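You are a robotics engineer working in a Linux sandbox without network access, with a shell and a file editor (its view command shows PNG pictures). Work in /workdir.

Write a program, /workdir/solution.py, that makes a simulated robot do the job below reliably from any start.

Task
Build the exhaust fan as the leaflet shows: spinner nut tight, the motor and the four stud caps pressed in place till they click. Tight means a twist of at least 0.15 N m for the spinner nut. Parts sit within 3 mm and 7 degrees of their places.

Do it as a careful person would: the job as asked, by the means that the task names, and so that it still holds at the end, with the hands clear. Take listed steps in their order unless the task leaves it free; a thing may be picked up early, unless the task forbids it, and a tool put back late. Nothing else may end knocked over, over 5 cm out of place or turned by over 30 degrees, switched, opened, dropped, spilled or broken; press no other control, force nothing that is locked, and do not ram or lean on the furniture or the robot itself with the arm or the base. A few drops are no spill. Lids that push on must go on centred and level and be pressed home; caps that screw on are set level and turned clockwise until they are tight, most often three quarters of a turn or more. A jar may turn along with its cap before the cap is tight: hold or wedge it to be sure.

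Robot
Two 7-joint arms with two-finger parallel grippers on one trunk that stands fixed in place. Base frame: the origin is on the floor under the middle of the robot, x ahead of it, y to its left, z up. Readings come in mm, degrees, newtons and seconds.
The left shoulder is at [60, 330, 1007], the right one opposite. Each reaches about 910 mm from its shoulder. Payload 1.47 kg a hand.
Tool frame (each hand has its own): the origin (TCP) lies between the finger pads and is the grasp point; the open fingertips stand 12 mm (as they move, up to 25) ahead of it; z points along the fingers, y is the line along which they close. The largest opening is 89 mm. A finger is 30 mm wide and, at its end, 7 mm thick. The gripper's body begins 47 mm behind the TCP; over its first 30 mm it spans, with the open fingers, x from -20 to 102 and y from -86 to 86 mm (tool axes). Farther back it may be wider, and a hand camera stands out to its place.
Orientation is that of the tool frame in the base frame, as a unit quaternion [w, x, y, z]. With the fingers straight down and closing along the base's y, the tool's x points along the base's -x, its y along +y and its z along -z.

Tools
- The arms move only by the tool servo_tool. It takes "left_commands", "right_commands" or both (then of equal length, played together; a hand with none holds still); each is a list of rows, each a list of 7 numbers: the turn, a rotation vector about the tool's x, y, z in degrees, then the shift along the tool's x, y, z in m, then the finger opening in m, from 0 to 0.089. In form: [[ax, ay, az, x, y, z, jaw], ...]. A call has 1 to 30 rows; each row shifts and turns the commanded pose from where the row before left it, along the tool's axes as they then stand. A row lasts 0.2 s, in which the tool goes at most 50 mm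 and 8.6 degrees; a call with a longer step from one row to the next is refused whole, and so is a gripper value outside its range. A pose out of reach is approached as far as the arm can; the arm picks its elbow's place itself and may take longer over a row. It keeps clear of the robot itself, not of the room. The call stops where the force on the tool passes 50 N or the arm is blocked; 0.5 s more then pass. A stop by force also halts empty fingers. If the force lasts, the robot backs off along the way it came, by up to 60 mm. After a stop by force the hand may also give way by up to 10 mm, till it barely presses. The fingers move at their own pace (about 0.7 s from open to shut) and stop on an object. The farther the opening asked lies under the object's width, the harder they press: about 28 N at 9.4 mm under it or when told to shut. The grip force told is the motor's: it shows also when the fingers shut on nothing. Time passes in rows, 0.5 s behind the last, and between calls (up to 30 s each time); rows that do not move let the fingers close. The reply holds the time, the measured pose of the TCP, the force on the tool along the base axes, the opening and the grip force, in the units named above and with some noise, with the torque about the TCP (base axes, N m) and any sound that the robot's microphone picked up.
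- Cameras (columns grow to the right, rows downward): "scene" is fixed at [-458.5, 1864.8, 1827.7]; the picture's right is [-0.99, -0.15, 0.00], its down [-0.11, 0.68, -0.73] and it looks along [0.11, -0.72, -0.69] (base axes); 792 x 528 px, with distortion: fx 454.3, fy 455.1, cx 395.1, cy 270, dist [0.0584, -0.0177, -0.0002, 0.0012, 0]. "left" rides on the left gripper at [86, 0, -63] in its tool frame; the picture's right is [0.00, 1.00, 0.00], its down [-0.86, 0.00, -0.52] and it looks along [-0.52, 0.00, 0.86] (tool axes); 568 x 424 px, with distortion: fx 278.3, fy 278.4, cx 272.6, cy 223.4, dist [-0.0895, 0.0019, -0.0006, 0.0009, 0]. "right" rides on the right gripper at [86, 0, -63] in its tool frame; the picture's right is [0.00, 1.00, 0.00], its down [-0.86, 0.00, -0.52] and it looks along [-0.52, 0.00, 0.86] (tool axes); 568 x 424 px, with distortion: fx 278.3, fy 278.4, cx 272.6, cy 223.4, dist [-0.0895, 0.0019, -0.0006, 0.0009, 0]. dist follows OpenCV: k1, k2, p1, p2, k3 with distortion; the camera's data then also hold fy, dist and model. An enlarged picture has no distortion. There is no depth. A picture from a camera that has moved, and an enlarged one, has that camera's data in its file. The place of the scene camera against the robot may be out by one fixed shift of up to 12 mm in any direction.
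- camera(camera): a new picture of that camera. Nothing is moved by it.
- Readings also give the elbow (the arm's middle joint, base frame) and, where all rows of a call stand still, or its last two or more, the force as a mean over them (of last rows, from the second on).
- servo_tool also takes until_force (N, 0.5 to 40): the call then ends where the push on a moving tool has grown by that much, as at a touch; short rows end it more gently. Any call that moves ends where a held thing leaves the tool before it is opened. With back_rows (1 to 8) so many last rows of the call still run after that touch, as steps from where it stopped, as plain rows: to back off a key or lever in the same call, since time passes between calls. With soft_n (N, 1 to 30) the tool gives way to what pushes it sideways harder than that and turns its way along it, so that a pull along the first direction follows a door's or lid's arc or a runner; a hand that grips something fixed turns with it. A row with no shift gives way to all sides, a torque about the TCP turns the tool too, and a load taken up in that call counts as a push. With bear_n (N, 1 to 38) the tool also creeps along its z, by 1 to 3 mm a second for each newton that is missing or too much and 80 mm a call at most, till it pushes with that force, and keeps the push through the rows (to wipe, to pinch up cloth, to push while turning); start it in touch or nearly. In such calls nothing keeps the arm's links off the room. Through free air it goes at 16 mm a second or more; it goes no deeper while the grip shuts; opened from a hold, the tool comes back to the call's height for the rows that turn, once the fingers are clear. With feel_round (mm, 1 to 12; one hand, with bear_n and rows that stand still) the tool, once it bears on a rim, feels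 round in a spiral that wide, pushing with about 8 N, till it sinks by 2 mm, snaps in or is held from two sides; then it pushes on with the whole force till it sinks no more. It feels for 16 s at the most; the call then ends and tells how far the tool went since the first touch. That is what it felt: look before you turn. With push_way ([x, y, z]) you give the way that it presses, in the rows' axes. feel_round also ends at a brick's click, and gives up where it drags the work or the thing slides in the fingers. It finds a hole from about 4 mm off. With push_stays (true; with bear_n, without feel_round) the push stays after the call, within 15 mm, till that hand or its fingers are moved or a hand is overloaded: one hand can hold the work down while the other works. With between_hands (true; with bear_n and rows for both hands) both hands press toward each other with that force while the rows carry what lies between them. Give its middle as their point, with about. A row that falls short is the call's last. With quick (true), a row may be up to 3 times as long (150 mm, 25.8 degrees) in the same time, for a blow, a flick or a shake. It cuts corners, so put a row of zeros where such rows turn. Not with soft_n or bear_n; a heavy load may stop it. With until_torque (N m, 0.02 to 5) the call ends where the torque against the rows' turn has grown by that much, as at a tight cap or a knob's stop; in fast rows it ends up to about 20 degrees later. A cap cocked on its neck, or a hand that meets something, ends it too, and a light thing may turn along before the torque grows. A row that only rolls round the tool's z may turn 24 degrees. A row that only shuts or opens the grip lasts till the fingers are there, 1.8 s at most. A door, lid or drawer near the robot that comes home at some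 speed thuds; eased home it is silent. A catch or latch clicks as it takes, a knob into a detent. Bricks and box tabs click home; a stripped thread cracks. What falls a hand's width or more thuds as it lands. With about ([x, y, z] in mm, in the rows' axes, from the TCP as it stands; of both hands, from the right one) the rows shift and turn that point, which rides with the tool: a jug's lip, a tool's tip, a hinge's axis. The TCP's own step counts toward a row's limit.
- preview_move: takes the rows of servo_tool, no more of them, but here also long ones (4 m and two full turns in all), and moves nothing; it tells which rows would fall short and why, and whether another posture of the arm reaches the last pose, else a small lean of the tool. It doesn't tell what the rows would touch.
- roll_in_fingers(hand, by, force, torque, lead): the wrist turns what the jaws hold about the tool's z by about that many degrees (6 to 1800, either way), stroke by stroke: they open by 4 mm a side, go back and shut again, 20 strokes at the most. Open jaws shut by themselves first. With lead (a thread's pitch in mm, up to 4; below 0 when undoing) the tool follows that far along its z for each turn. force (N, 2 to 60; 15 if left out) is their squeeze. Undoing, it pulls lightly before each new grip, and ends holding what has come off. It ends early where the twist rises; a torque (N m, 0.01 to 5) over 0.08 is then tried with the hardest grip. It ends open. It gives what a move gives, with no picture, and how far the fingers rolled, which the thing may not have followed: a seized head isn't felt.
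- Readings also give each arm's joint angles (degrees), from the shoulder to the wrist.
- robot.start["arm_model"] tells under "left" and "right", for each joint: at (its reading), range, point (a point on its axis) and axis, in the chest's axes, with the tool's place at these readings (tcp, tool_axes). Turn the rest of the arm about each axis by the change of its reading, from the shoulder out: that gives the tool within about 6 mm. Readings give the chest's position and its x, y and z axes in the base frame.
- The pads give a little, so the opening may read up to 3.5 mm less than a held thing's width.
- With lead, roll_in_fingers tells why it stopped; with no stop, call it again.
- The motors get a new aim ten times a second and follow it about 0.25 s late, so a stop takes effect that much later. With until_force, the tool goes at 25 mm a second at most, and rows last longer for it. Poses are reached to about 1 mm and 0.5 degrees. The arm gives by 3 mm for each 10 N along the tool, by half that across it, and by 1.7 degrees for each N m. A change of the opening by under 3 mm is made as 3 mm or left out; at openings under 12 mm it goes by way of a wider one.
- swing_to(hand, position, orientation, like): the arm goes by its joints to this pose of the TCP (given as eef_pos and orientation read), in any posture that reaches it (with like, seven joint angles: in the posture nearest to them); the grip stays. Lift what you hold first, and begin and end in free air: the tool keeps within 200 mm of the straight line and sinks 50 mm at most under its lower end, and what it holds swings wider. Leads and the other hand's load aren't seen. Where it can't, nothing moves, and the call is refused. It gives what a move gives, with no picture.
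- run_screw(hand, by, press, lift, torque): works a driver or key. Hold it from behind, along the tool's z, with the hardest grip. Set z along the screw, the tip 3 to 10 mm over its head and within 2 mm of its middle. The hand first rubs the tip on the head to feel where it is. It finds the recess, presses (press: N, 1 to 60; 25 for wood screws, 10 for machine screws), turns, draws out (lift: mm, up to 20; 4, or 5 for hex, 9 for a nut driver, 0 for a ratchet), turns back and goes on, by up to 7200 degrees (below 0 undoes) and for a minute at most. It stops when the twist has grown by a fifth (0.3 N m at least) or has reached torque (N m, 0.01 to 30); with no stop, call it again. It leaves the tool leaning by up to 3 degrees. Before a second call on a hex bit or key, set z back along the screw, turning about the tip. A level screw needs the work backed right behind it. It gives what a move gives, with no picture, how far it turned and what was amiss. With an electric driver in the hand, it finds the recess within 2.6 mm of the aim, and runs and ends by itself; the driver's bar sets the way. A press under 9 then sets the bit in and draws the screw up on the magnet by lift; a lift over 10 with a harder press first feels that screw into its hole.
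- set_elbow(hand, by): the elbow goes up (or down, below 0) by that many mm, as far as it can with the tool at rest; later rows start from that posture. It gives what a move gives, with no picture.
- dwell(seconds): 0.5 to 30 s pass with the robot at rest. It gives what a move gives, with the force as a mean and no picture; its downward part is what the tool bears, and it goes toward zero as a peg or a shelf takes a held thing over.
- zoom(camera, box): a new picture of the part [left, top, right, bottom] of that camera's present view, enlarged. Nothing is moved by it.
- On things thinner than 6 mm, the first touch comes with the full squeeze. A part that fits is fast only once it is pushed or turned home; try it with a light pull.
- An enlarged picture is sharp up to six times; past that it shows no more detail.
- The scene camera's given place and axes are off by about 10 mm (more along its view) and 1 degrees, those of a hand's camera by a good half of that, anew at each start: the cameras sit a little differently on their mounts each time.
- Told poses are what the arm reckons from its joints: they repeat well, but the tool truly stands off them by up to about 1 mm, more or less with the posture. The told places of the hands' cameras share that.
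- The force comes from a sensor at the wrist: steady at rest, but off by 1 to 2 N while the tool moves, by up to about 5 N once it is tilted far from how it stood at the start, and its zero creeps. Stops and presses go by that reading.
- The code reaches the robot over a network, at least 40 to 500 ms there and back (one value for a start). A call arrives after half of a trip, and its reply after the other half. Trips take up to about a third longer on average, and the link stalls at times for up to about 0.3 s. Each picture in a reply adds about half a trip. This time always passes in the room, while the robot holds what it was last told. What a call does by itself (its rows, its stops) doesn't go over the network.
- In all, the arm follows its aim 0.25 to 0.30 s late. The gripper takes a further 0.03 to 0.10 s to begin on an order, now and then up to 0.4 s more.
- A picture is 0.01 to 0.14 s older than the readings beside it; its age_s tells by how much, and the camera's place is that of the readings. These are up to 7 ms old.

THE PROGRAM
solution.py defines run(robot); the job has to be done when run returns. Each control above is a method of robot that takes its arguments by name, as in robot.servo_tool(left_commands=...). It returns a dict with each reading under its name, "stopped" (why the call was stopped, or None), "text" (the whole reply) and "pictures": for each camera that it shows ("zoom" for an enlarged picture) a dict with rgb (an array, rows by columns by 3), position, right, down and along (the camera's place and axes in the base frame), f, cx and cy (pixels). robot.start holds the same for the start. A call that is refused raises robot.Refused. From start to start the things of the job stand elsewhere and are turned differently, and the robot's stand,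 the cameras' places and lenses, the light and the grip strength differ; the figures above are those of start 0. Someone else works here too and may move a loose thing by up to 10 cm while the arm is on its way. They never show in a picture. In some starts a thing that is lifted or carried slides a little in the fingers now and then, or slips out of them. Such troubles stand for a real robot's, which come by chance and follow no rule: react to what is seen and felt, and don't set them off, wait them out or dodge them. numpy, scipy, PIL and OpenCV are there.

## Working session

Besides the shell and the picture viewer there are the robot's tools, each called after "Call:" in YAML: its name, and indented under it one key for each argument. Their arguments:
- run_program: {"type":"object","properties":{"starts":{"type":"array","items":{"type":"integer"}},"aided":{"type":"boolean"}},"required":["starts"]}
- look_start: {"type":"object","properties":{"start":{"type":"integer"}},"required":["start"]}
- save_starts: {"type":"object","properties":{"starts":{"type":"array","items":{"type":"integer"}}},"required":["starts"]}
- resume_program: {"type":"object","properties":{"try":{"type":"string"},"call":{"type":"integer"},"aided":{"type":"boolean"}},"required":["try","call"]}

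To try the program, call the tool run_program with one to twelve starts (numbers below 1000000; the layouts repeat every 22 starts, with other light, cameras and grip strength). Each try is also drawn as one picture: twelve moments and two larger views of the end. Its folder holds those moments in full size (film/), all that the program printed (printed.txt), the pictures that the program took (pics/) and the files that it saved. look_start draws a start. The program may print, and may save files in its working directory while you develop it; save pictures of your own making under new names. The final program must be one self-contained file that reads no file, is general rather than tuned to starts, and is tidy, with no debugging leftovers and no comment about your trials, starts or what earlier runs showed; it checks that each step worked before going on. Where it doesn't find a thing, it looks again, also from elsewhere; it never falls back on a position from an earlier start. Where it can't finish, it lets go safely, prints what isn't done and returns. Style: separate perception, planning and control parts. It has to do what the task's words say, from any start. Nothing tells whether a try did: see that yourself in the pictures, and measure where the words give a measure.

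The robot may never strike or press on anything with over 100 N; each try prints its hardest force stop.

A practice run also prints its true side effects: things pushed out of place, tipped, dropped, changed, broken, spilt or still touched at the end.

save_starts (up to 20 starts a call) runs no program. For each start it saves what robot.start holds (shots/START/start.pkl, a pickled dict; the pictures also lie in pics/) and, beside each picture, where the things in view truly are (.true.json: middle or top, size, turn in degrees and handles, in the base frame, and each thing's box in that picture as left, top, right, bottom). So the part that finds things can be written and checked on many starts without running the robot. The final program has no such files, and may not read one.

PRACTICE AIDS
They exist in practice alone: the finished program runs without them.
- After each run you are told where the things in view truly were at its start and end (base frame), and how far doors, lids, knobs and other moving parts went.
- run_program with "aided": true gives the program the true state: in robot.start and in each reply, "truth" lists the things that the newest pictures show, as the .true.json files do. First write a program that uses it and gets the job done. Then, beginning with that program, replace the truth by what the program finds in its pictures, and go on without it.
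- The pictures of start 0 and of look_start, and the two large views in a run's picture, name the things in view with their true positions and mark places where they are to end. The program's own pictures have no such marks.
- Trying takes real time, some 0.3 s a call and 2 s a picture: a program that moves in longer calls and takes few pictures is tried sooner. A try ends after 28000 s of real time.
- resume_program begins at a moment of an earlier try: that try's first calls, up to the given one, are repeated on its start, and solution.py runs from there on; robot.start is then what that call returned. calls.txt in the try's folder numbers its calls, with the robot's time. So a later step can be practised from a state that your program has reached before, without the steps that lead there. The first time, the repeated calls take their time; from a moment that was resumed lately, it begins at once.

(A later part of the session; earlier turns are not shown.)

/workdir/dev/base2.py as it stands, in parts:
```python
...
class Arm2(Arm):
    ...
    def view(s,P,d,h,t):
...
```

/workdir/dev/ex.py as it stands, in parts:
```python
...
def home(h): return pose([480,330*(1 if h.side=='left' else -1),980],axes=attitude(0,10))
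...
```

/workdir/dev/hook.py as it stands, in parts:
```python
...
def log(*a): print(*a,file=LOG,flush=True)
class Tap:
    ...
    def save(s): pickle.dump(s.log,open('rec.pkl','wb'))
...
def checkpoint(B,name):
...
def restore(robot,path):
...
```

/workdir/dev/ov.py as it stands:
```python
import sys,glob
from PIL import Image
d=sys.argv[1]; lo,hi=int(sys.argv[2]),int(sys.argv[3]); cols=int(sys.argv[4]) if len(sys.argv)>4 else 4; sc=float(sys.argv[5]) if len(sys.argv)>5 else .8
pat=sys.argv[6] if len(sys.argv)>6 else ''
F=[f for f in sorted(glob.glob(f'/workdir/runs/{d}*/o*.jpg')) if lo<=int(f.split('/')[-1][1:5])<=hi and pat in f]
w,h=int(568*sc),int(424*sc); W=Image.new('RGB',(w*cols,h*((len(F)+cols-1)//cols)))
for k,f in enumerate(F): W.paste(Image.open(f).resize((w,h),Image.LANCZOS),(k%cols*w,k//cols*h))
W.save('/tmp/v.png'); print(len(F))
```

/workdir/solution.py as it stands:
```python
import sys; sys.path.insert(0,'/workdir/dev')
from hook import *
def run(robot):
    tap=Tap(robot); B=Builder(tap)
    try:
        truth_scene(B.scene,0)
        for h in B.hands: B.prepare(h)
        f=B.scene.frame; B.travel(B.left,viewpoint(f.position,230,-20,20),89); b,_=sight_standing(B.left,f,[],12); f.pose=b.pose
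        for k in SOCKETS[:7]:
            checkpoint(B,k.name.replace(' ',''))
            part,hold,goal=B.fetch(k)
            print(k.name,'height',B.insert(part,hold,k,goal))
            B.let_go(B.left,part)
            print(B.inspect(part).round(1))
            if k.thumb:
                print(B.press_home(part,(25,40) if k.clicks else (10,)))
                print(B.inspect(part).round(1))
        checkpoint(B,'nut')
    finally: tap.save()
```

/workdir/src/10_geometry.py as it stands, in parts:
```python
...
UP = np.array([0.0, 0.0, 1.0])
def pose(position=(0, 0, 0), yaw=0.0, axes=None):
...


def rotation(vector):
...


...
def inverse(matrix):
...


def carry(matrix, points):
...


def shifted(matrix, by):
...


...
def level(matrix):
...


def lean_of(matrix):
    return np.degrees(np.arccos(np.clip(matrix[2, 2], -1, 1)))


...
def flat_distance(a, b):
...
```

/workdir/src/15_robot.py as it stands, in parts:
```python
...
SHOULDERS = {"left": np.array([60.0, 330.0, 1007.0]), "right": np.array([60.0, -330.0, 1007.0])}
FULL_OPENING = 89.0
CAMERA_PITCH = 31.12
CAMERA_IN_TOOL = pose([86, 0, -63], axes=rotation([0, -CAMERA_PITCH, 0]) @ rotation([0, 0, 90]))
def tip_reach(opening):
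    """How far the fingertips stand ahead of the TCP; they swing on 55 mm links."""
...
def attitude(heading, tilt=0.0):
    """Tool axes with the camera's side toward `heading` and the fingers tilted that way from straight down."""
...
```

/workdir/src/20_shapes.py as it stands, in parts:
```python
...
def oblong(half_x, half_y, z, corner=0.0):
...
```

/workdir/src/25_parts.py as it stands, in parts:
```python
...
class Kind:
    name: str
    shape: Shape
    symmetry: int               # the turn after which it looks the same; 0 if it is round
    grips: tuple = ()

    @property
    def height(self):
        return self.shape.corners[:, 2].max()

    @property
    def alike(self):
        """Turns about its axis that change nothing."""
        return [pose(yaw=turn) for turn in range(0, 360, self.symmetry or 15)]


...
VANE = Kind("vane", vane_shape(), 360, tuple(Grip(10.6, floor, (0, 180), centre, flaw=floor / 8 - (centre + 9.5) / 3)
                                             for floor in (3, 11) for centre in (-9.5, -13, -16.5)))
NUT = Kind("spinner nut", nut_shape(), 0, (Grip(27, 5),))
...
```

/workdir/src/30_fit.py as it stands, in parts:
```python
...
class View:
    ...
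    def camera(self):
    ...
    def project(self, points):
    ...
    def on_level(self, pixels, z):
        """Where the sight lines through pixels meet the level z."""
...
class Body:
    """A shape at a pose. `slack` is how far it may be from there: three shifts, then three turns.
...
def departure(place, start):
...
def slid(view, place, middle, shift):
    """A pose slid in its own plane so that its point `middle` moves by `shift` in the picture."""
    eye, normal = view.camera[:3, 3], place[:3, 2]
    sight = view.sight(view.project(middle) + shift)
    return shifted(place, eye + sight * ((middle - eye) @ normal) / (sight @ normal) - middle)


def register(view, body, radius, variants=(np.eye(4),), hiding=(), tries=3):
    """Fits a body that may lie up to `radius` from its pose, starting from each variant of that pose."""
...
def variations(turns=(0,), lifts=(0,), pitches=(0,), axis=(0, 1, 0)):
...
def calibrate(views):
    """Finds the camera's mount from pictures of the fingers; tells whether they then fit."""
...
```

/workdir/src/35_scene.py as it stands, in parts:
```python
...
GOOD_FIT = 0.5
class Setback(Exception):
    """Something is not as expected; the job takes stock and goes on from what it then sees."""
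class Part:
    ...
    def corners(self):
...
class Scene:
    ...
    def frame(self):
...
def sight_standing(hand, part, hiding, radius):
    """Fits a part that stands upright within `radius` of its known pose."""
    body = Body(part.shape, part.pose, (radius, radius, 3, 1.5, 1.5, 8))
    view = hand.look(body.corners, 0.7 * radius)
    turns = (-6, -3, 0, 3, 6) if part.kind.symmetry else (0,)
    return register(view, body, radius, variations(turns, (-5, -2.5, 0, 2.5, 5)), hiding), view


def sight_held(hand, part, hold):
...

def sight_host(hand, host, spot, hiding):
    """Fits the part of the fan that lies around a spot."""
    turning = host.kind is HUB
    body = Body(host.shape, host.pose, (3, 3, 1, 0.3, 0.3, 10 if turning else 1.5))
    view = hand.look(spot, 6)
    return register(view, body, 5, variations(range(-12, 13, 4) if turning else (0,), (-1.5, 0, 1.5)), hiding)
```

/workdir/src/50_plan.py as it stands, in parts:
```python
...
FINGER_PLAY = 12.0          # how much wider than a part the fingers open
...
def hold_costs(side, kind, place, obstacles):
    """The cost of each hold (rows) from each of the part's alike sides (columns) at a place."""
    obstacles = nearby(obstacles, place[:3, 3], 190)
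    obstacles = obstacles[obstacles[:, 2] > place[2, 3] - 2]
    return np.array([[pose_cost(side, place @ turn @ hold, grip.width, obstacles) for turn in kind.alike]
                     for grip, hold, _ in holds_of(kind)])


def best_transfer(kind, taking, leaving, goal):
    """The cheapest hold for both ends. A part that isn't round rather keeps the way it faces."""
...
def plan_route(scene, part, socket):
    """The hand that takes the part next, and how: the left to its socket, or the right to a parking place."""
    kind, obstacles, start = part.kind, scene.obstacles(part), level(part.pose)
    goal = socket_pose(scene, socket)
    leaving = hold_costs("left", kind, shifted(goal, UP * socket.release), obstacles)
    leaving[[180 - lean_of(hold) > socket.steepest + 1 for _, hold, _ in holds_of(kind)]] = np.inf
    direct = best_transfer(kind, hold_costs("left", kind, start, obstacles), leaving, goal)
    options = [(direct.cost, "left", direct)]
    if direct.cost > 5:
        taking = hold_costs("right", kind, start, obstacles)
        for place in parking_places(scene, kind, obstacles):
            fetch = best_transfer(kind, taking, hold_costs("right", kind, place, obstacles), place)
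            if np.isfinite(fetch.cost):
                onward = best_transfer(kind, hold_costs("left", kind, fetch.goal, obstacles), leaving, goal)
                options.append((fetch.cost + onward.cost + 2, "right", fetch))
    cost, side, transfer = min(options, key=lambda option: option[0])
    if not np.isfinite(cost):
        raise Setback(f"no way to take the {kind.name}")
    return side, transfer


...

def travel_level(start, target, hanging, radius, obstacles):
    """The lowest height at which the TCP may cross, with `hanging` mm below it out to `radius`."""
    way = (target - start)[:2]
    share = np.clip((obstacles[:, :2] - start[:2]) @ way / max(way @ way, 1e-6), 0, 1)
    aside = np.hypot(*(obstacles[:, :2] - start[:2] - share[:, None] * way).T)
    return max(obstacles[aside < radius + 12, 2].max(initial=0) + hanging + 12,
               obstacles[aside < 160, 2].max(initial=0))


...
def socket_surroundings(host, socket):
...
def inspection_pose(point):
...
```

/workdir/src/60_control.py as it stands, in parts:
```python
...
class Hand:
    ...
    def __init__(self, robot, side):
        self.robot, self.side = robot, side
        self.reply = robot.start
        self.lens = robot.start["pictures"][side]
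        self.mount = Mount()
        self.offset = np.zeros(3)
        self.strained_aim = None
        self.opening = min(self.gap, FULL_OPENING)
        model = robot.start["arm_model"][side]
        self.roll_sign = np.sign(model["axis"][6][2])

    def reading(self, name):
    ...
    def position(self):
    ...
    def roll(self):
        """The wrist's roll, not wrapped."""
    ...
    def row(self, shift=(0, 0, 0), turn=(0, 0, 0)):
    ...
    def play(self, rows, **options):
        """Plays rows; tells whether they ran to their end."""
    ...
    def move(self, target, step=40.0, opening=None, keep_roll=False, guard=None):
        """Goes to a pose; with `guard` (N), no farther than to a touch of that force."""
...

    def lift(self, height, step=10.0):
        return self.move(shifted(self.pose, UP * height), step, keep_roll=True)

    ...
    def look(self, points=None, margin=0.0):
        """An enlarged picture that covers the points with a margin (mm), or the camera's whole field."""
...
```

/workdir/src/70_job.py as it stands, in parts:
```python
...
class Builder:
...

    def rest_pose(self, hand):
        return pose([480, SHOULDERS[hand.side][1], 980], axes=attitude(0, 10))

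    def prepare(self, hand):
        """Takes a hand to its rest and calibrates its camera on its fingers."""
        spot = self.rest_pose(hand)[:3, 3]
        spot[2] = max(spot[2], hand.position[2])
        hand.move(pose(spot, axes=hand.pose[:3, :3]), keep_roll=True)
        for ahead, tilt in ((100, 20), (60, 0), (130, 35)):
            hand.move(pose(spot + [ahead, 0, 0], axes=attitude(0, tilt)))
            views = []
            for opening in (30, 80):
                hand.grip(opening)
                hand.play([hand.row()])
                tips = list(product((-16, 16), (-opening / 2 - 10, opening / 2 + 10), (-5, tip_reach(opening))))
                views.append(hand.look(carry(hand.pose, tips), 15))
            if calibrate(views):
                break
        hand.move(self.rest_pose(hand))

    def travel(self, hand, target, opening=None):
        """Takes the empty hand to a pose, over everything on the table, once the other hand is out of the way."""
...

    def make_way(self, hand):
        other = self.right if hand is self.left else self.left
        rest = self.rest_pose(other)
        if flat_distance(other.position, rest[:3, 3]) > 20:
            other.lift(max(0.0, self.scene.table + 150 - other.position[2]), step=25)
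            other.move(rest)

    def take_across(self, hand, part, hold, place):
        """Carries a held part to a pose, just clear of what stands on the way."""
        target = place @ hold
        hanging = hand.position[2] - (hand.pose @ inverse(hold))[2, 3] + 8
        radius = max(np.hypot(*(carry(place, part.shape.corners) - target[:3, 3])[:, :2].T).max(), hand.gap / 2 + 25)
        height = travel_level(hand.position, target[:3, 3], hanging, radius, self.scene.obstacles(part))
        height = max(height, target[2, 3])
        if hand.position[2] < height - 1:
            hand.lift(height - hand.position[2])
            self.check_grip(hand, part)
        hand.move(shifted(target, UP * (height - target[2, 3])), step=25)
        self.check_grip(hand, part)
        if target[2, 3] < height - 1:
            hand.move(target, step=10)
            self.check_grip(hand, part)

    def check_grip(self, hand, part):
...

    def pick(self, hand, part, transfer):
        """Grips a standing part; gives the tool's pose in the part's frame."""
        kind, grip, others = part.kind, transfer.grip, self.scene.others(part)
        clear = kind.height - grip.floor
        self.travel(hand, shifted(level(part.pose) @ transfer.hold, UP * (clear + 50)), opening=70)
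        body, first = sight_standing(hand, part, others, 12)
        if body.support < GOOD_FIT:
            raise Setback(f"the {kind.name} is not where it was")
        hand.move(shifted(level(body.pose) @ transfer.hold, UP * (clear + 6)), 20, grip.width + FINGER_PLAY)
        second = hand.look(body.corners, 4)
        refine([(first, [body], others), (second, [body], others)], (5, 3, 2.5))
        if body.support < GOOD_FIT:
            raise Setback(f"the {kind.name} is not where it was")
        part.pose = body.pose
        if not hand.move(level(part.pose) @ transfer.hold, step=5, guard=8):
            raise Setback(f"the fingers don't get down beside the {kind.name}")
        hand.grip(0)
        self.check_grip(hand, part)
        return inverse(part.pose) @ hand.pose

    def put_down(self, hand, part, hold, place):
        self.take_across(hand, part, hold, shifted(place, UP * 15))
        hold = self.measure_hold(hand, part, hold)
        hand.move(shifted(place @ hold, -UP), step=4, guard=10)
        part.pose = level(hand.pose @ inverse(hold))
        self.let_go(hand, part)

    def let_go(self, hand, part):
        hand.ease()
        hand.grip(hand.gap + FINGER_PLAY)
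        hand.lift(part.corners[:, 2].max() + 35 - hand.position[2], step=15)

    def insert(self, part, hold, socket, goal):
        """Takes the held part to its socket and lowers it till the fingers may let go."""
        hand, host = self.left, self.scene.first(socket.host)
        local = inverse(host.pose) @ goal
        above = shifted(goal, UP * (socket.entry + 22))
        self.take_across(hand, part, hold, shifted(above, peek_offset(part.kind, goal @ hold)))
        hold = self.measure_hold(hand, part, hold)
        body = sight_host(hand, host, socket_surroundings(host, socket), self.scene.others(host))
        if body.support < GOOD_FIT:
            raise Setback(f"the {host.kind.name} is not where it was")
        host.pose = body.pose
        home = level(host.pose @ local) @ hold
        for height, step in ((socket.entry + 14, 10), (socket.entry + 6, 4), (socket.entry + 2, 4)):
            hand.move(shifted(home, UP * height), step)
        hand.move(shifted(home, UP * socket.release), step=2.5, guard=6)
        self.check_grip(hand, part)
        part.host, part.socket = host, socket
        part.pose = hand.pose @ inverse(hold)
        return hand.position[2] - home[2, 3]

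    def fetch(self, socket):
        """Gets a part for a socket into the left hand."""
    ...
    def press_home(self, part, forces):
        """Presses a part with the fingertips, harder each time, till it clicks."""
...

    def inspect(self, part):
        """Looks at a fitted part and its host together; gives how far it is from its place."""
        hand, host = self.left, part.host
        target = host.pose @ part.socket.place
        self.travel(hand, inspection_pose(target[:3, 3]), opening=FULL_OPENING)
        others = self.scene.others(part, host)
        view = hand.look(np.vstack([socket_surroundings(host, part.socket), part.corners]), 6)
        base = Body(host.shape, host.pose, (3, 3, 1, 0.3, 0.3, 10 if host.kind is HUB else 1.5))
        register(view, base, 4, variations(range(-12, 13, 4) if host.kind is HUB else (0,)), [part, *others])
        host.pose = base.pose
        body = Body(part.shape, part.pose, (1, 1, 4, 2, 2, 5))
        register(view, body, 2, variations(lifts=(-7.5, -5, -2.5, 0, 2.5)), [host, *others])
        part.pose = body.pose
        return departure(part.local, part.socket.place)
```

View /tmp/v.png

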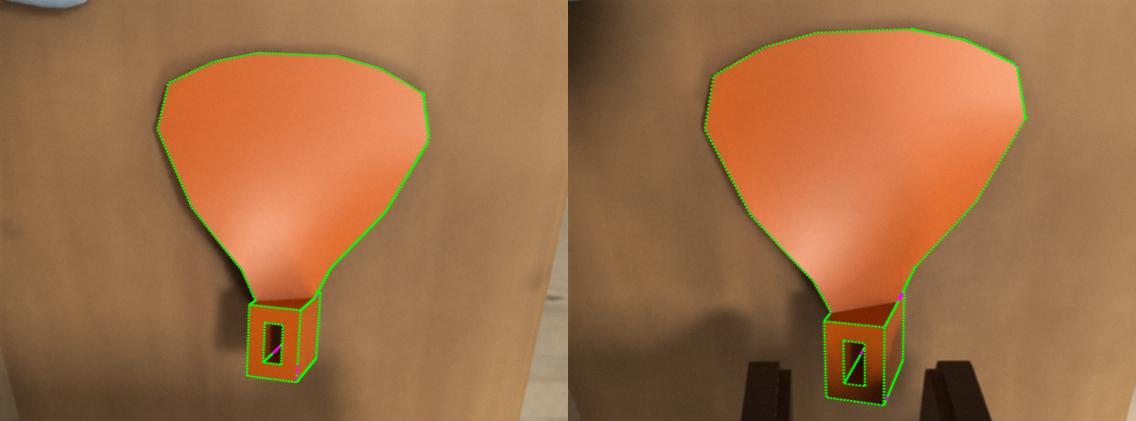

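```bash
cd /workdir; python3 - <<'E'
def sub(p,*pairs):
    s=open(p).read()
    for a,b in zip(pairs[::2],pairs[1::2]):
        assert a in s,(p,a); s=s.replace(a,b)
    open(p,'w').write(s)
open('/workdir/dev/sub.py','w').write('''def sub(p,*pairs):
    p=p if p.startswith('/') else '/workdir/src/'+p
    s=open(p).read()
    for a,b in zip(pairs[::2],pairs[1::2]):
        assert a in s,(p,a); s=s.replace(a,b)
    open(p,'w').write(s)
def between(p,a,b,new):
    p=p if p.startswith('/') else '/workdir/src/'+p
    s=open(p).read(); i=s.index(a); j=s.index(b,i+1) if b else len(s)
    open(p,'w').write(s[:i]+new+s[j:])
''')
import sys; sys.path.insert(0,'/workdir/dev')
from sub import *
sub('25_parts.py','''    grips: tuple = ()

''','''    grips: tuple = ()
    rest: tuple = (np.eye(4),)  # how it settles on bare table, from upright

''','''for centre in (-9.5, -13, -16.5)))''','''for centre in (-9.5, -13, -16.5)),
            (pose([7.5, 5.3, 0], axes=rotation([-17.7, 11.5, 0])) @ pose([-7.5, -5.3, 0]),))''')
sub('30_fit.py','''    """A pose slid in its own plane so that its point `middle` moves by `shift` in the picture."""
    eye, normal = view.camera[:3, 3], place[:3, 2]
    sight = view.sight(view.project(middle) + shift)
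    return shifted(place, eye + sight * ((middle - eye) @ normal) / (sight @ normal) - middle)''',
'''    """A pose slid along the level so that its point `middle` moves by `shift` in the picture."""
    return shifted(place, view.on_level(view.project(middle) + shift, middle[2]) - middle)''')
sub('10_geometry.py','''def lean_of''','''def settled(matrix):
    """A pose without the slight lean that comes from measuring."""
    return level(matrix) if lean_of(matrix) < 6 else matrix


def lean_of''')
sub('50_plan.py','''    obstacles = obstacles[obstacles[:, 2] > place[2, 3] - 2]
''','''    bottom = carry(place, kind.shape.corners)[:, 2].min()
    ground = np.array(list(product(range(-40, 41, 4), range(-40, 41, 4), [0]))) + [*place[:2, 3], bottom - 1]
    obstacles = np.vstack([obstacles[obstacles[:, 2] > bottom], ground])
''','start = part.kind, scene.obstacles(part), level(part.pose)','start = part.kind, scene.obstacles(part), settled(part.pose)',
'''                onward = best_transfer(kind, hold_costs("left", kind, fetch.goal, obstacles), leaving, goal)''',
'''                parked = hold_costs("left", kind, fetch.goal @ kind.rest[0], obstacles)
                onward = best_transfer(kind, parked, leaving, goal)''')
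between('70_job.py','    def rest_pose','    def travel','''    def prepare(self, hand):
        """Takes a hand to its rest and calibrates its camera on its fingers."""
        hand.swing_to_rest()
        for tilt in (20, 5, 35):
            hand.move(pose(hand.rest[:3, 3], axes=attitude(0, tilt)))
            views = []
            for opening in (30, 80):
                hand.grip(opening)
                hand.play([hand.row()])
                tips = list(product((-16, 16), (-opening / 2 - 10, opening / 2 + 10), (-5, tip_reach(opening))))
                views.append(hand.look(carry(hand.pose, tips), 15))
            if calibrate(views):
                return

''')
between('70_job.py','    def make_way','    def take_across','''    def make_way(self, hand):
        other = self.right if hand is self.left else self.left
        if flat_distance(other.position, other.rest[:3, 3]) > 20:
            other.lift(max(0.0, self.scene.table + 130 - other.position[2]), step=25)
            other.move(other.rest)
            if np.abs(other.reading("joint angles")[[0, 2]]).max() > 15:
                other.swing_to_rest()

''')
between('70_job.py','    def pick','    def put_down','''    def pick(self, hand, part, transfer):
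        """Grips a standing part; gives the tool's pose in the part's frame."""
        kind, grip, others = part.kind, transfer.grip, self.scene.others(part)

        def above(height):
            return settled(part.pose) @ pose(UP * (kind.height - grip.floor + height)) @ transfer.hold

        self.travel(hand, above(50), opening=70)
        self.confirm(part, sight_standing(hand, part, others, 12))
        hand.move(above(6), 20, grip.width + FINGER_PLAY)
        self.confirm(part, sight_closely(hand, part, others))
        if not hand.move(settled(part.pose) @ transfer.hold, step=5, guard=8):
            raise Setback(f"the fingers don't get down beside the {kind.name}")
        hand.grip(0)
        self.check_grip(hand, part)
        return inverse(part.pose) @ hand.pose

    @staticmethod
    def confirm(part, body):
        if body.support < GOOD_FIT:
            raise Setback(f"the {part.kind.name} is not where it was")
        part.pose = body.pose

''')
sub('70_job.py','''        part.pose = level(hand.pose @ inverse(hold))
        self.let_go(hand, part)''','''        part.pose = level(hand.pose @ inverse(hold)) @ part.kind.rest[0]
        self.let_go(hand, part)''','''        body = sight_host(hand, host, socket_surroundings(host, socket), self.scene.others(host))
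        if body.support < GOOD_FIT:
            raise Setback(f"the {host.kind.name} is not where it was")
        host.pose = body.pose
''','''        self.confirm(host, sight_host(hand, host, socket_surroundings(host, socket), self.scene.others(host)))
''')
sub('35_scene.py','''hiding), view

''','''hiding)


def sight_closely(hand, part, hiding):
    body = Body(part.shape, part.pose, (1.5, 1.5, 0.5, 1, 1, 2))
    return register(hand.look(body.corners, 4), body, 2, hiding=hiding)

''')
sub('60_control.py','''        model = robot.start["arm_model"][side]
        self.roll_sign = np.sign(model["axis"][6][2])
''','''        self.roll_sign = np.sign(robot.start["arm_model"][side]["axis"][6][2])
        self.rest = pose([660, 1.08 * SHOULDERS[side][1], 960], axes=attitude(0, 20))
''','''    def lift(self''','''    def swing_to_rest(self):
        """Goes to the rest in the posture with the elbow straight up, where it stays off the furniture."""
        orientation = np.roll(Rotation.from_matrix(self.rest[:3, :3]).as_quat(), 1)
        try:
            self.reply = self.robot.swing_to(hand=self.side, position=self.rest[:3, 3].tolist(),
                                             orientation=orientation.tolist(), like=ELBOW_UP)
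        except self.robot.Refused:
            self.move(pose(self.rest[:3, 3], axes=self.pose[:3, :3]), keep_roll=True)
            self.move(self.rest)
            self.reply = self.robot.set_elbow(hand=self.side, by=100)

    def lift(self''')
sub('15_robot.py','FULL_OPENING = 89.0\n','ELBOW_UP = [0, 15, 0, 105, 0, 40, 0]\nFULL_OPENING = 89.0\n')
sub('/workdir/solution.py','b,_=sight','b=sight','''            print(B.inspect(part).round(1))
            if k.thumb:''','''            off=B.inspect(part); print(off.round(1))
            if k.thumb and (k.clicks or off[2]>1.5):''')
E
cat > dev/lg.sh <<'E'
#!/bin/bash
# usage: lg.sh run from to  -> condensed log
sed -e 's/stopped in row/STOP/; s/(\(left\|right\) hand): the force on the tool changed by as much as was asked.*//; s/ servo/ s/; s/until_force/uf/' /workdir/runs/$1*/log.txt | awk -v a=${2:-0} -v b=${3:-99999} '{ if ($1 ~ /^[0-9]+$/) n=$1; if (n>=a && n<=b) print }' | if [ -z "$4" ]; then grep -v " s.*F \[-\?[0-3]\.., -\?[0-3]\.., -\?[0-3]\..\].* g [0-9.]* $"; else cat; fi | cut -c1-${W:-200}
E
chmod +x dev/lg.sh
```

```text
(no output)
```

Call:
run_program:
  starts: [0]

```text
start 0: the program crashed; ended at 208 s after 122 calls; force stops 0; side effects: ex blade0 is still touched; picture: runs/014_start0/film.png
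truly, at the start (base frame, mm): exhaust fan frame middle [702.0, 104.0, 762.0], turned -87.0 degrees; blade hub middle [772.0, -217.0, 755.0], turned -99.0 degrees; orange fan vane middle [598.0, -91.0, 753.0], turned -99.0 degrees; orange fan vane middle [582.0, -190.0, 753.0], turned -99.0 degrees; orange fan vane middle [659.0, -101.0, 753.0], turned -99.0 degrees; orange fan vane middle [643.0, -200.0, 753.0], turned -99.0 degrees; orange fan vane middle [720.0, -111.0, 753.0], turned -99.0 degrees; wire guard middle [723.0, 374.0, 776.0], turned -90.0 degrees; square motor middle [789.0, -112.0, 772.0], turned -99.0 degrees; spinner nut middle [705.0, -206.0, 753.0], turned -99.0 degrees; stud cap middle [591.0, 449.0, 751.0], turned -90.0 degrees; stud cap middle [591.0, 399.0, 751.0], turned -90.0 degrees; stud cap middle [591.0, 349.0, 751.0], turned -90.0 degrees; stud cap middle [591.0, 299.0, 751.0], turned -90.0 degrees; vane tray middle [689.0, -155.0, 747.0], turned -99.0 degrees; guard tray middle [691.0, 374.0, 746.0], turned -90.0 degrees
truly, at the end (base frame, mm): exhaust fan frame middle [702.0, 104.0, 762.0], turned -87.0 degrees; blade hub middle [702.0, 105.0, 780.0], turned -87.0 degrees; orange fan vane middle [672.0, 56.0, 831.0], turned -85.0 degrees; orange fan vane middle [582.0, -190.0, 753.0], turned -99.0 degrees; orange fan vane middle [659.0, -101.0, 753.0], turned -99.0 degrees; orange fan vane middle [643.0, -200.0, 753.0], turned -99.0 degrees; orange fan vane middle [720.0, -111.0, 753.0], turned -99.0 degrees; wire guard middle [723.0, 374.0, 776.0], turned -90.0 degrees; square motor middle [702.0, 104.0, 772.0], turned -87.0 degrees; spinner nut middle [705.0, -206.0, 753.0], turned -99.0 degrees; stud cap middle [591.0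, 449.0, 751.0], turned -90.0 degrees; stud cap middle [591.0, 399.0, 751.0], turned -90.0 degrees; stud cap middle [591.0, 349.0, 751.0], turned -90.0 degrees; stud cap middle [591.0, 299.0, 751.0], turned -90.0 degrees; vane tray middle [688.0, -155.0, 747.0], turned -99.0 degrees; guard tray middle [691.0, 374.0, 746.0], turned -90.0 degrees
CHECKPOINT motor 19
motor height 1.7150814177406346
[ 0.2  0.1  1.3  0.1  0.1 -0.3]
True
[ 0.1  0.2  0.3  0.1  0.  -0.2]
CHECKPOINT hub 69
hub height 20.311692876994925
[ 0.4  0.6 15.5  0.6  0.5  1.2]
CHECKPOINT vane1 109
Traceback (most recent call last):
  File "solution.py", line 12, in run
    print(k.name,'height',B.insert(part,hold,k,goal))
                          ~~~~~~~~^^^^^^^^^^^^^^^^^^
  File "/tmp/built_1000.py", line 1192, in insert
    self.confirm(host, sight_host(hand, host, socket_surroundings(host, socket), self.scene.others(host)))
    ~~~~~~~~~~~~^^^^^^^^^^^^^^^^^^^^^^^^^^^^^^^^^^^^^^^^^^^^^^^^^^^^^^^^^^^^^^^^^^^^^^^^^^^^^^^^^^^^^^^^^^
  File "/tmp/built_1000.py", line 1170, in confirm
    raise Setback(f"the {part.kind.name} is not where it was")
lib.Setback: the hub is not where it was
```

```bash
cd /workdir; dev/lg.sh 014 0 19 all | head -30; dev/lg.sh 014 69 130 all; python3 dev/ov.py 014 69 130 4 .75
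```

```text
   1    4.0 l swing 0 {'position': [660.0, 356.40000000000003, 960.0], 'orientation': [0.0, 0.9848077530122081, 0.0, 0.17364817766693033], 'like': [0, 15, 0, 105, 0, 40, 0]} [659.8, 357.2, 960.2] h0.2
   2    5.2 l s 1  [660.2, 355.6, 959.4] h-0.4 t20.0 F [-0.4, 0.2, -0.1] M [-0.01, -0.06, -0.01] g 88.7 
   3    6.9 l s 1  [660.3, 355.7, 959.5] h-0.4 t20.0 F [0.0, 0.3, -0.1] M [-0.03, -0.01, -0.02] g 29.9 
   4    8.0 l s 1  [660.3, 355.7, 959.5] h-0.4 t20.0 F [-0.1, 0.3, -0.2] M [-0.03, -0.04, -0.03] g 29.9 
   6   10.1 l s 1  [660.3, 355.7, 959.5] h-0.4 t20.0 F [-0.3, 0.3, -0.2] M [-0.03, -0.05, -0.03] g 80.1 
   7   11.2 l s 1  [660.3, 355.7, 959.5] h-0.4 t20.0 F [0.0, 0.2, -0.3] M [-0.02, -0.02, -0.02] g 80.1 
   9   16.1 r swing 0 {'position': [660.0, -356.40000000000003, 960.0], 'orientation': [0.0, 0.9848077530122081, 0.0, 0.17364817766693033], 'like': [0, 15, 0, 105, 0, 40, 0]} [660.0, -357.1, 960.1] h0
  10   17.2 r s 1  [659.6, -355.3, 960.0] h-0.2 t20.1 F [-0.2, -0.5, -0.3] M [0.07, -0.06, 0.01] g 88.7 
  11   18.8 r s 1  [659.6, -355.4, 960.0] h-0.2 t20.1 F [-0.1, -0.4, -0.1] M [0.06, -0.03, 0.0] g 29.9 
  12   19.9 r s 1  [659.6, -355.4, 960.0] h-0.2 t20.1 F [-0.1, -0.3, -0.2] M [0.05, -0.05, 0.0] g 29.9 
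  14   22.0 r s 1  [659.6, -355.4, 960.0] h-0.2 t20.1 F [-0.1, -0.4, -0.2] M [0.06, -0.04, 0.0] g 79.6 
  15   23.1 r s 1  [659.6, -355.4, 960.0] h-0.2 t20.1 F [-0.1, -0.4, -0.1] M [0.05, -0.03, 0.0] g 79.6 
  17   27.5 l s 7  [690.0, 109.2, 877.4] h-19.8 t19.6 F [-0.3, 0.3, -0.3] M [-0.04, -0.06, -0.01] g 88.7 
       SEE standing frame 0.89 [700.62, 105.71, 739.69] yaw -87.2 lean 0.1 d [-1.4, 1.7, -0.3, -0.1, 0.1, -0.2]
  19   30.9 l s 1  [689.1, 108.0, 876.9] h-19.7 t19.7 F [0.0, 0.3, -0.4] M [-0.03, -0.04, 0.01] g 88.7 
CHECKPOINT motor 19
  69  119.6 l s 1  [702.9, 103.5, 826.0] h-19.3 t0.1 F [0.2, -0.3, 0.0] M [0.05, 0.04, -0.01] g 88.7 
CHECKPOINT hub 69
  70  121.6 l s 2  [702.8, 103.6, 870.1] h-19.3 t0.1 F [0.6, -0.4, 0.0] M [0.07, 0.08, 0.02] g 88.7 
  71  124.0 l s 7  [660.9, 355.3, 960.0] h0.1 t19.9 F [0.0, 0.0, 0.0] M [-0.01, -0.01, -0.01] g 88.7 
  72  127.1 r s 6  [767.7, -219.2, 842.8] h26.6 t10.1 F [-0.1, -0.2, 0.0] M [0.03, -0.02, -0.01] g 69.5 
       SEE standing hub 0.74 [772.66, -217.33, 743.39] yaw -99.1 lean 0.1 d [0.7, -0.3, -0.6, -0.0, -0.0, -0.1]
  74  130.4 r s 3  [767.1, -216.3, 795.6] h27.0 t9.7 F [0.0, -0.4, 0.2] M [0.06, 0.0, 0.0] g 56.4 
       SEE closely hub 0.76 [772.78, -217.19, 743.55] yaw -99.1 lean 0.0 d [0.1, 0.1, 0.2, 0.0, 0.1, 0.0]
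  76  133.0 r s 5 {'uf': 8} [767.7, -217.3, 773.5] h27.1 t10.4 F [0.0, -0.3, 0.2] M [0.04, 0.0, 0.0] g 56.4 
  77  135.1 r s 1  [768.2, -217.2, 774.8] h27.1 t10.3 F [-0.6, -0.3, 2.9] M [0.01, 0.06, 0.0] g 44.4 
  78  136.8 r s 4  [768.5, -218.1, 813.4] h27.1 t10.3 F [0.1, -0.3, 0.0] M [0.05, 0.01, -0.01] g 44.4 
  79  140.7 r s14  [525.3, 0.7, 812.7] h35.8 t10.3 F [0.0, 0.0, 0.0] M [0.0, 0.0, -0.01] g 44.4 
  80  142.3 r s 3  [525.3, -0.7, 786.4] h36.4 t10.4 F [0.0, 0.2, 0.3] M [-0.03, 0.01, -0.01] g 44.4 
       SEE held hub 0.78 [530.8, -0.69, 755.04] yaw -89.9 lean 0.1 d [0.4, 0.0, 0.2, 0.1, 0.0, -0.0]
  82  145.1 r s 5 {'uf': 10} [524.5, -0.2, 770.9] h36.4 t10.4 F [0.2, -0.3, 0.5] M [0.02, 0.0, 0.01] g 44.4 
  83  146.5 r s 1  [524.4, -0.2, 770.8] h36.4 t10.4 F [-0.1, -0.3, 0.0] M [0.04, -0.02, 0.0] g 56.4 
  84  147.9 r s 2  [524.6, -0.2, 797.0] h36.4 t10.4 F [0.0, -0.5, -0.2] M [0.08, -0.02, -0.01] g 56.4 
  85  149.4 r s 3  [524.7, -0.1, 868.8] h36.4 t10.4 F [-0.1, -0.2, 0.1] M [0.03, 0.0, -0.01] g 56.4 
  86  152.4 r s10  [658.1, -355.6, 962.5] h0.3 t20.0 F [0.0, -0.3, -0.1] M [0.04, -0.02, 0.0] g 56.4 
  87  153.9 r swing 0 {'position': [660.0, -356.40000000000003, 960.0], 'orientation': [0.0, 0.9848077530122081, 0.0, 0.17364817766693033], 'like': [0, 15, 0, 105, 0, 40, 0]} [660.1, -356.7, 960.2] h-
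  88  156.8 l s10  [532.9, 1.0, 868.4] h-35.9 t0.3 F [0.4, 0.0, -0.5] M [0.03, 0.08, 0.0] g 70.0 
  89  158.4 l s 2  [531.7, -0.9, 834.9] h-35.9 t0.3 F [0.4, 0.3, -0.2] M [-0.05, 0.05, 0.0] g 70.0 
       SEE standing hub 0.75 [526.66, 1.65, 739.35] yaw -89.8 lean 0.2 d [-3.3, 1.8, -0.2, 0.0, 0.2, 0.1]
  91  160.9 l s 3  [528.9, 1.8, 791.1] h-35.9 t0.3 F [0.0, -0.2, 0.1] M [0.03, 0.01, 0.01] g 55.9 
       SEE closely hub 0.75 [526.87, 1.74, 739.42] yaw -89.8 lean 0.2 d [0.2, 0.1, 0.1, -0.0, 0.0, 0.0]
  93  163.4 l s 5 {'uf': 8} [528.6, 2.0, 767.4] h-35.9 t0.4 F [0.0, -0.3, 0.3] M [0.05, 0.0, 0.01] g 55.9 
  94  165.5 l s 1  [528.7, 1.8, 767.9] h-35.9 t0.3 F [-0.1, 0.0, 0.3] M [0.0, -0.02, 0.0] g 44.4 
  95  168.3 l s 9  [528.9, 2.1, 850.5] h-35.9 t0.3 F [0.1, -0.1, -0.1] M [0.02, 0.02, 0.01] g 44.4 
  96  170.8 l s 8  [676.4, 122.1, 850.1] h-33.4 t0.2 F [0.0, -0.4, 0.0] M [0.06, 0.03, -0.01] g 44.4 
       SEE held hub 0.69 [675.99, 121.89, 821.15] yaw -87.2 lean 0.5 d [-0.1, -0.5, 0.1, -0.0, -0.3, -0.0]
       SEE host motor 0.79 [700.39, 105.65, 743.62] yaw -87.2 lean 0.1 d [-0.0, 0.2, -0.1, -0.0, 0.0, 0.1]
  99  174.4 l s 4  [701.3, 106.7, 842.0] h-33.4 t0.5 F [0.0, 0.0, 0.3] M [0.0, 0.01, 0.01] g 44.4 
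 100  175.8 l s 2  [701.6, 105.4, 834.7] h-33.4 t0.5 F [0.1, 0.1, 0.1] M [-0.02, 0.03, 0.0] g 44.4 
 101  177.1 l s 2  [701.6, 106.2, 830.5] h-33.4 t0.5 F [0.1, 0.0, -0.1] M [0.01, 0.02, 0.02] g 44.4 
 102  179.7 l s14 {'uf': 6} [701.5, 106.2, 817.9] h-33.2 t0.2 F [1.5, -0.1, 1.1] M [0.0, 0.04, 0.0] g 44.4 STOP 9 
 103  181.0 l s 1  [700.6, 106.2, 817.9] h-33.2 t0.2 F [0.3, 0.0, 0.1] M [0.01, 0.06, 0.0] g 56.4 
 104  182.4 l s 2  [700.9, 105.6, 846.5] h-33.2 t0.2 F [0.3, -0.2, 0.0] M [0.02, 0.05, 0.0] g 56.4 
 105  183.7 l s 2  [701.4, 105.9, 872.9] h-33.4 t0.2 F [0.2, -0.1, -0.2] M [0.02, 0.05, 0.0] g 56.4 
 106  185.0 l s 2  [701.7, 103.5, 873.9] h-19.3 t0.2 F [0.6, -0.4, 0.2] M [0.05, 0.08, 0.01] g 88.7 
 107  186.4 l s 2  [702.2, 103.6, 851.4] h-19.3 t0.2 F [0.1, 0.0, 0.4] M [0.0, 0.02, 0.01] g 88.7 
       SEE inspect motor 0.42 [705.03, 104.36, 743.34] yaw -87.1 lean 0.2 d [4.6, -1.3, -0.3, 0.0, 0.1, 0.1]
       SEE inspect hub 0.32 [705.76, 104.02, 783.87] yaw -85.9 lean 0.7 d [0.1, -0.9, -4.8, 0.3, -0.1, 1.1]
 109  188.6 l s 1  [702.1, 103.6, 851.8] h-19.3 t0.2 F [-0.1, 0.0, 0.3] M [0.0, -0.02, 0.01] g 88.7 
CHECKPOINT vane1 109
 110  189.9 l s 1  [702.4, 103.7, 867.6] h-19.3 t0.2 F [0.1, -0.3, 0.2] M [0.05, 0.02, 0.01] g 88.7 
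 111  192.8 l s10  [604.5, -58.9, 866.5] h260.8 t0.4 F [0.0, -0.1, -0.2] M [0.02, 0.01, 0.0] g 70.0 
 112  194.2 l s 2  [603.6, -60.0, 836.2] h261.0 t0.1 F [0.6, -0.1, 0.0] M [0.02, 0.1, 0.0] g 70.0 
       SEE standing vane 0.96 [600.34, -66.74, 744.02] yaw -99.1 lean 2.1 d [-1.4, 0.6, 0.0, 1.7, 1.3, -0.1]
 114  196.5 l s 3  [603.3, -58.8, 792.7] h261.0 t0.3 F [0.0, 0.0, 0.2] M [0.0, 0.0, 0.02] g 21.9 
       SEE closely vane 0.92 [600.28, -66.61, 743.94] yaw -99.1 lean 2.5 d [-0.1, 0.1, -0.1, 0.3, 0.3, 0.1]
 116  198.7 l s 3 {'uf': 8} [603.1, -58.0, 780.4] h261.0 t0.3 F [0.0, 0.0, 0.3] M [0.01, 0.0, 0.0] g 21.9 
 117  200.0 l s 1  [602.9, -58.2, 780.2] h261.0 t0.3 F [-0.1, 0.0, 0.2] M [0.0, -0.01, 0.0] g 10.4 
 118  202.7 l s 9  [602.6, -59.1, 862.4] h261.0 t0.3 F [0.0, 0.2, 0.1] M [-0.02, 0.0, 0.0] g 10.4 
 119  205.1 l s 7  [668.8, 90.9, 862.0] h-86.0 t2.6 F [-0.1, -0.3, 0.0] M [0.03, 0.0, 0.01] g 10.4 
 120  206.2 l s 1  [667.7, 89.8, 857.8] h-85.4 t2.4 F [0.0, -0.2, -0.2] M [0.03, 0.0, 0.01] g 10.4 
       SEE held vane 0.86 [668.95, 80.74, 821.58] yaw -85.3 lean 1.1 d [-0.6, 0.2, -0.3, 0.1, -0.4, 0.3]
       SEE host hub 0.17 [706.46, 100.19, 783.68] yaw -97.4 lean 0.7 d [0.7, -3.8, -0.2, 0.0, -0.0, -11.6]
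13
```

View /tmp/v.png

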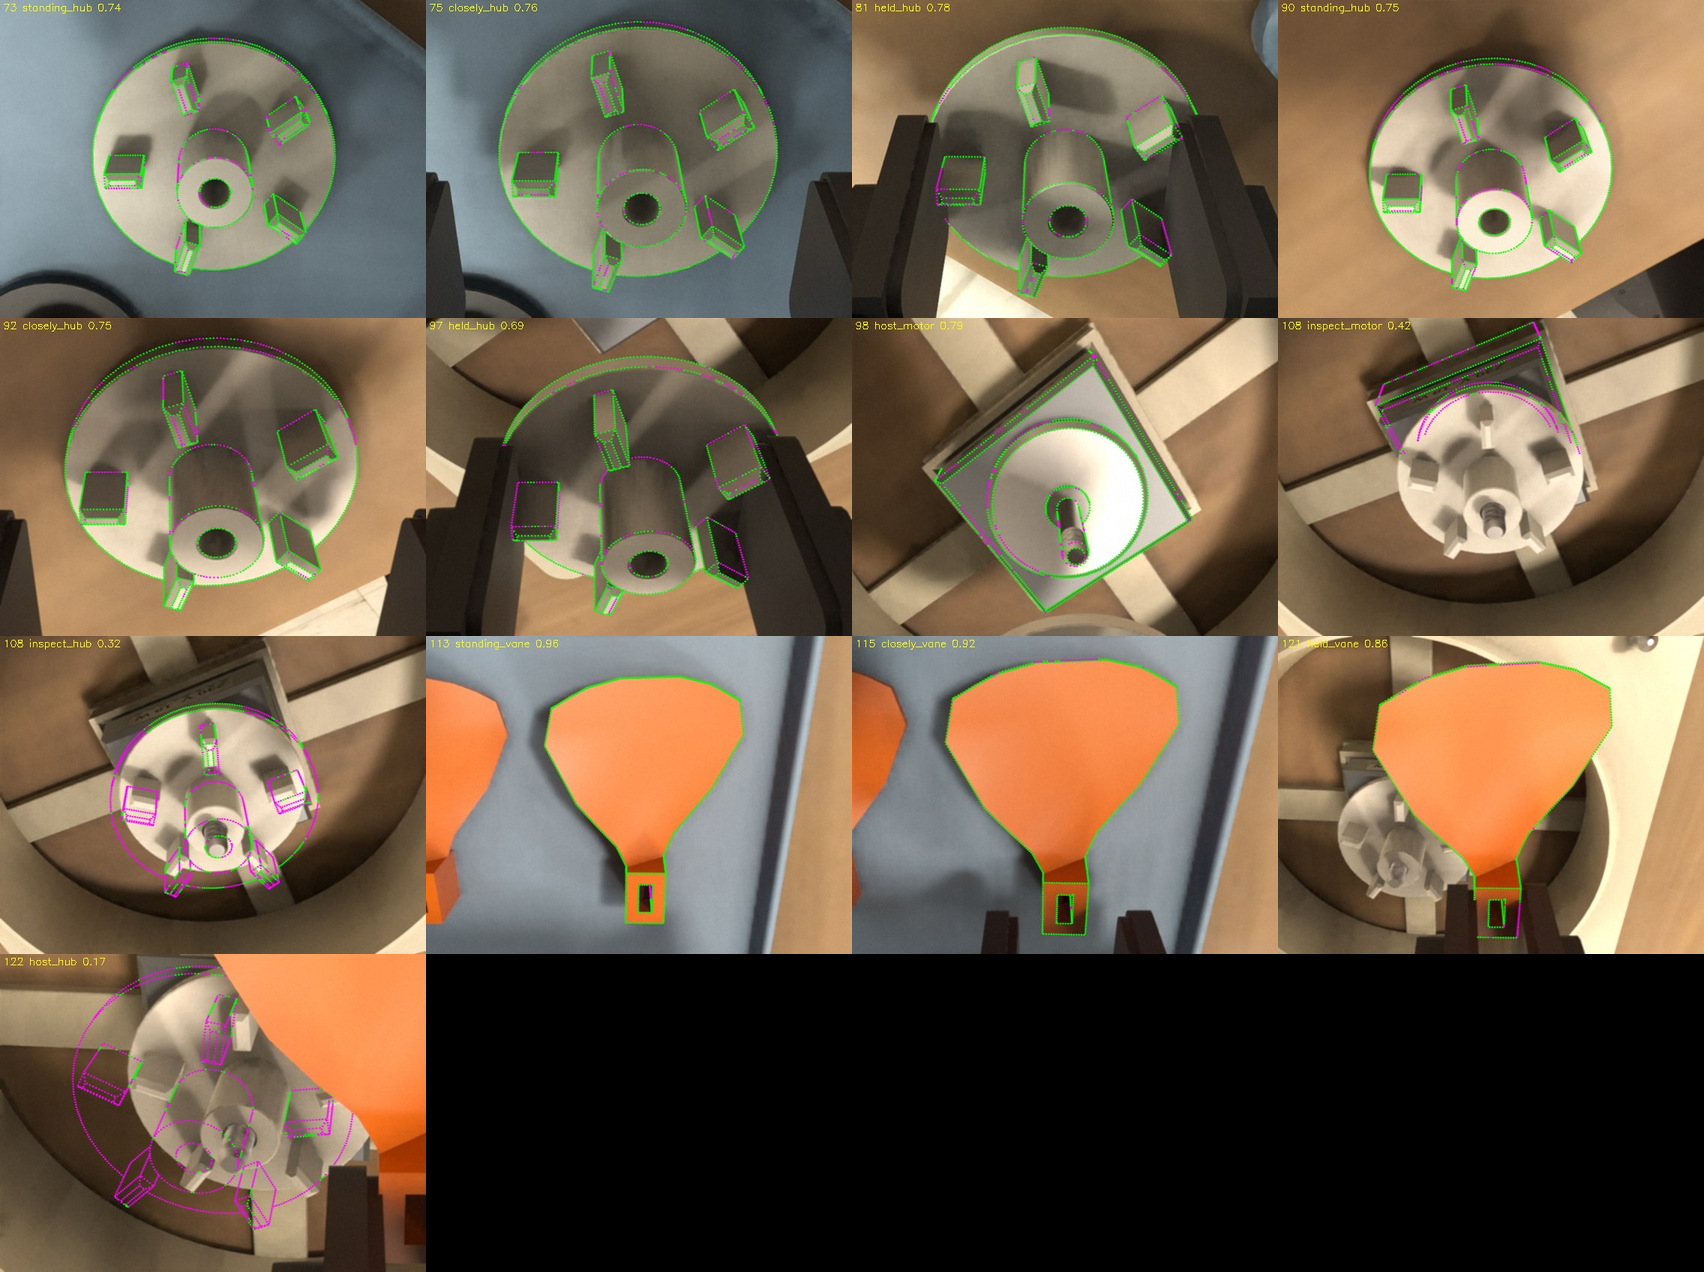

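```bash
cd /workdir; python3 - <<'E'
import sys; sys.path.insert(0,'/workdir/dev')
from sub import *
between('70_job.py','    def inspect',None,'''    def inspect(self, part):
        """Looks at a fitted part and what it sits on; gives how far it is from its place."""
        hand, scene = self.left, self.scene
        self.travel(hand, inspection_pose(part.position), opening=FULL_OPENING)
        bases = [scene.frame, *([part.host] if part.host.kind is HUB else [])]
        view = hand.look(np.vstack([carry(part.pose, oblong(45, 45, 0)), part.corners]), 6)
        for base in bases:
            self.confirm(base, fit_host(view, base, scene.others(base)))
        self.confirm(part, fit_seated(view, part, scene.others(part)))
        return departure(part.local, part.socket.place)
''')
sub('70_job.py','''        part.pose = hand.pose @ inverse(hold)
        return hand.position[2] - home[2, 3]''','''        part.local = level(local)
        return hand.position[2] - home[2, 3]''','''sight_host(hand, host, socket_surroundings(host, socket), self.scene.others(host))''','''fit_host(hand.look(socket_surroundings(host, socket), 6), host, self.scene.others(host))''',
'''        hand.lift(part.corners[:, 2].max() + 35 - hand.position[2], step=15)''','''        hand.lift(max(20.0, part.corners[:, 2].max() + 35 - hand.position[2]), step=15)''')
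between('35_scene.py','def sight_host',None,'''def fit_host(view, host, hiding):
    """Fits a part of the fan that takes another; the hub may have turned on its shaft."""
    turning = host.kind is HUB
    body = Body(host.shape, host.pose, (3, 3, 1, 0.3, 0.3, 10 if turning else 1.5))
    return register(view, body, 5, variations(range(-12, 13, 4) if turning else (0,), (-1.5, 0, 1.5)), hiding)


def fit_seated(view, part, hiding):
    """Fits a part that is somewhere on its way into its socket."""
    body = Body(part.shape, part.pose, (1, 1, 6, 2, 2, 5))
    return register(view, body, 2, variations(lifts=np.arange(-part.local[2, 3] + part.socket.place[2, 3],
                                                               part.socket.entry, 2.5)), hiding)
''')
E
cat > solution.py <<'E'
import sys; sys.path.insert(0,'/workdir/dev')
from hook import *
def run(robot):
    B=restore(robot,'/workdir/runs/014_start0/cp_hub.pkl'); tap=B.left.robot
    try:
        for k in SOCKETS[1:7]:
            if k.name!='hub': checkpoint(B,k.name.replace(' ',''))
            part,hold,goal=B.fetch(k)
            print(k.name,'height',B.insert(part,hold,k,goal))
            B.let_go(B.left,part)
            off=B.inspect(part); print(off.round(1))
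            if k.thumb and (k.clicks or off[2]>1.5):
                print(B.press_home(part,(25,40) if k.clicks else (10,)))
                print(B.inspect(part).round(1))
        checkpoint(B,'nut')
        k=SOCKETS[7]; part,hold,goal=B.fetch(k); print(k.name,'height',B.insert(part,hold,k,goal)); checkpoint(B,'nuton')
    finally: tap.save()
E
```

```text
(no output)
```

Call:
resume_program:
  try: "014_start0"
  call: 69

```text
start 0: the program crashed; ended at 330 s after 122 calls; force stops 0; side effects: none; picture: runs/015_start0/film.png
truly, at the start (base frame, mm): exhaust fan frame middle [702.0, 104.0, 762.0], turned -87.0 degrees; blade hub middle [772.0, -217.0, 755.0], turned -99.0 degrees; orange fan vane middle [598.0, -91.0, 753.0], turned -99.0 degrees; orange fan vane middle [582.0, -190.0, 753.0], turned -99.0 degrees; orange fan vane middle [659.0, -101.0, 753.0], turned -99.0 degrees; orange fan vane middle [643.0, -200.0, 753.0], turned -99.0 degrees; orange fan vane middle [720.0, -111.0, 753.0], turned -99.0 degrees; wire guard middle [723.0, 374.0, 776.0], turned -90.0 degrees; square motor middle [789.0, -112.0, 772.0], turned -99.0 degrees; spinner nut middle [705.0, -206.0, 753.0], turned -99.0 degrees; stud cap middle [591.0, 449.0, 751.0], turned -90.0 degrees; stud cap middle [591.0, 399.0, 751.0], turned -90.0 degrees; stud cap middle [591.0, 349.0, 751.0], turned -90.0 degrees; stud cap middle [591.0, 299.0, 751.0], turned -90.0 degrees; vane tray middle [689.0, -155.0, 747.0], turned -99.0 degrees; guard tray middle [691.0, 374.0, 746.0], turned -90.0 degrees
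truly, at the end (base frame, mm): exhaust fan frame middle [702.0, 104.0, 762.0], turned -87.0 degrees; blade hub middle [702.0, 104.0, 780.0], turned -87.0 degrees; orange fan vane middle [704.0, 61.0, 780.0], turned -87.0 degrees; orange fan vane middle [744.0, 93.0, 780.0], turned -15.0 degrees; orange fan vane middle [659.0, -101.0, 753.0], turned -99.0 degrees; orange fan vane middle [643.0, -200.0, 753.0], turned -99.0 degrees; orange fan vane middle [720.0, -111.0, 753.0], turned -99.0 degrees; wire guard middle [723.0, 374.0, 776.0], turned -90.0 degrees; square motor middle [702.0, 104.0, 772.0], turned -87.0 degrees; spinner nut middle [704.0, -206.0, 753.0], turned -99.0 degrees; stud cap middle [591.0, 449.0, 751.0], turned -90.0 degrees; stud cap middle [591.0, 399.0, 751.0], turned -90.0 degrees; stud cap middle [591.0, 349.0, 751.0], turned -90.0 degrees; stud cap middle [591.0, 299.0, 751.0], turned -90.0 degrees; vane tray middle [688.0, -155.0, 747.0], turned -99.0 degrees; guard tray middle [691.0, 374.0, 746.0], turned -90.0 degrees
hub height 0.59701526416859
[ 0.2 -0.1 -1.  -0.2  0.2 -0.5]
CHECKPOINT vane1 109
vane 1 height 9.04444906958281
[ 0.3 -0.5 -0.4 -0.2  2.1  0.7]
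CHECKPOINT vane2 134
vane 2 height 7.755867570314194
[ 0.2 -0.2  4.3 -5.2  0.7 -0.5]
False
[-0.4 -0.7 -0.5 -4.4  2.1  0.3]
CHECKPOINT vane3 184
Traceback (most recent call last):
  File "solution.py", line 8, in run
    part,hold,goal=B.fetch(k)
                   ~~~~~~~^^^
  File "/tmp/built_1000.py", line 1218, in fetch
    self.put_down(self.right, part, self.pick(self.right, part, transfer), transfer.goal)
                                    ~~~~~~~~~^^^^^^^^^^^^^^^^^^^^^^^^^^^^
  File "/tmp/built_1000.py", line 1168, in pick
    raise Setback(f"the fingers don't get down beside the {kind.name}")
lib.Setback: the fingers don't get down beside the vane
```

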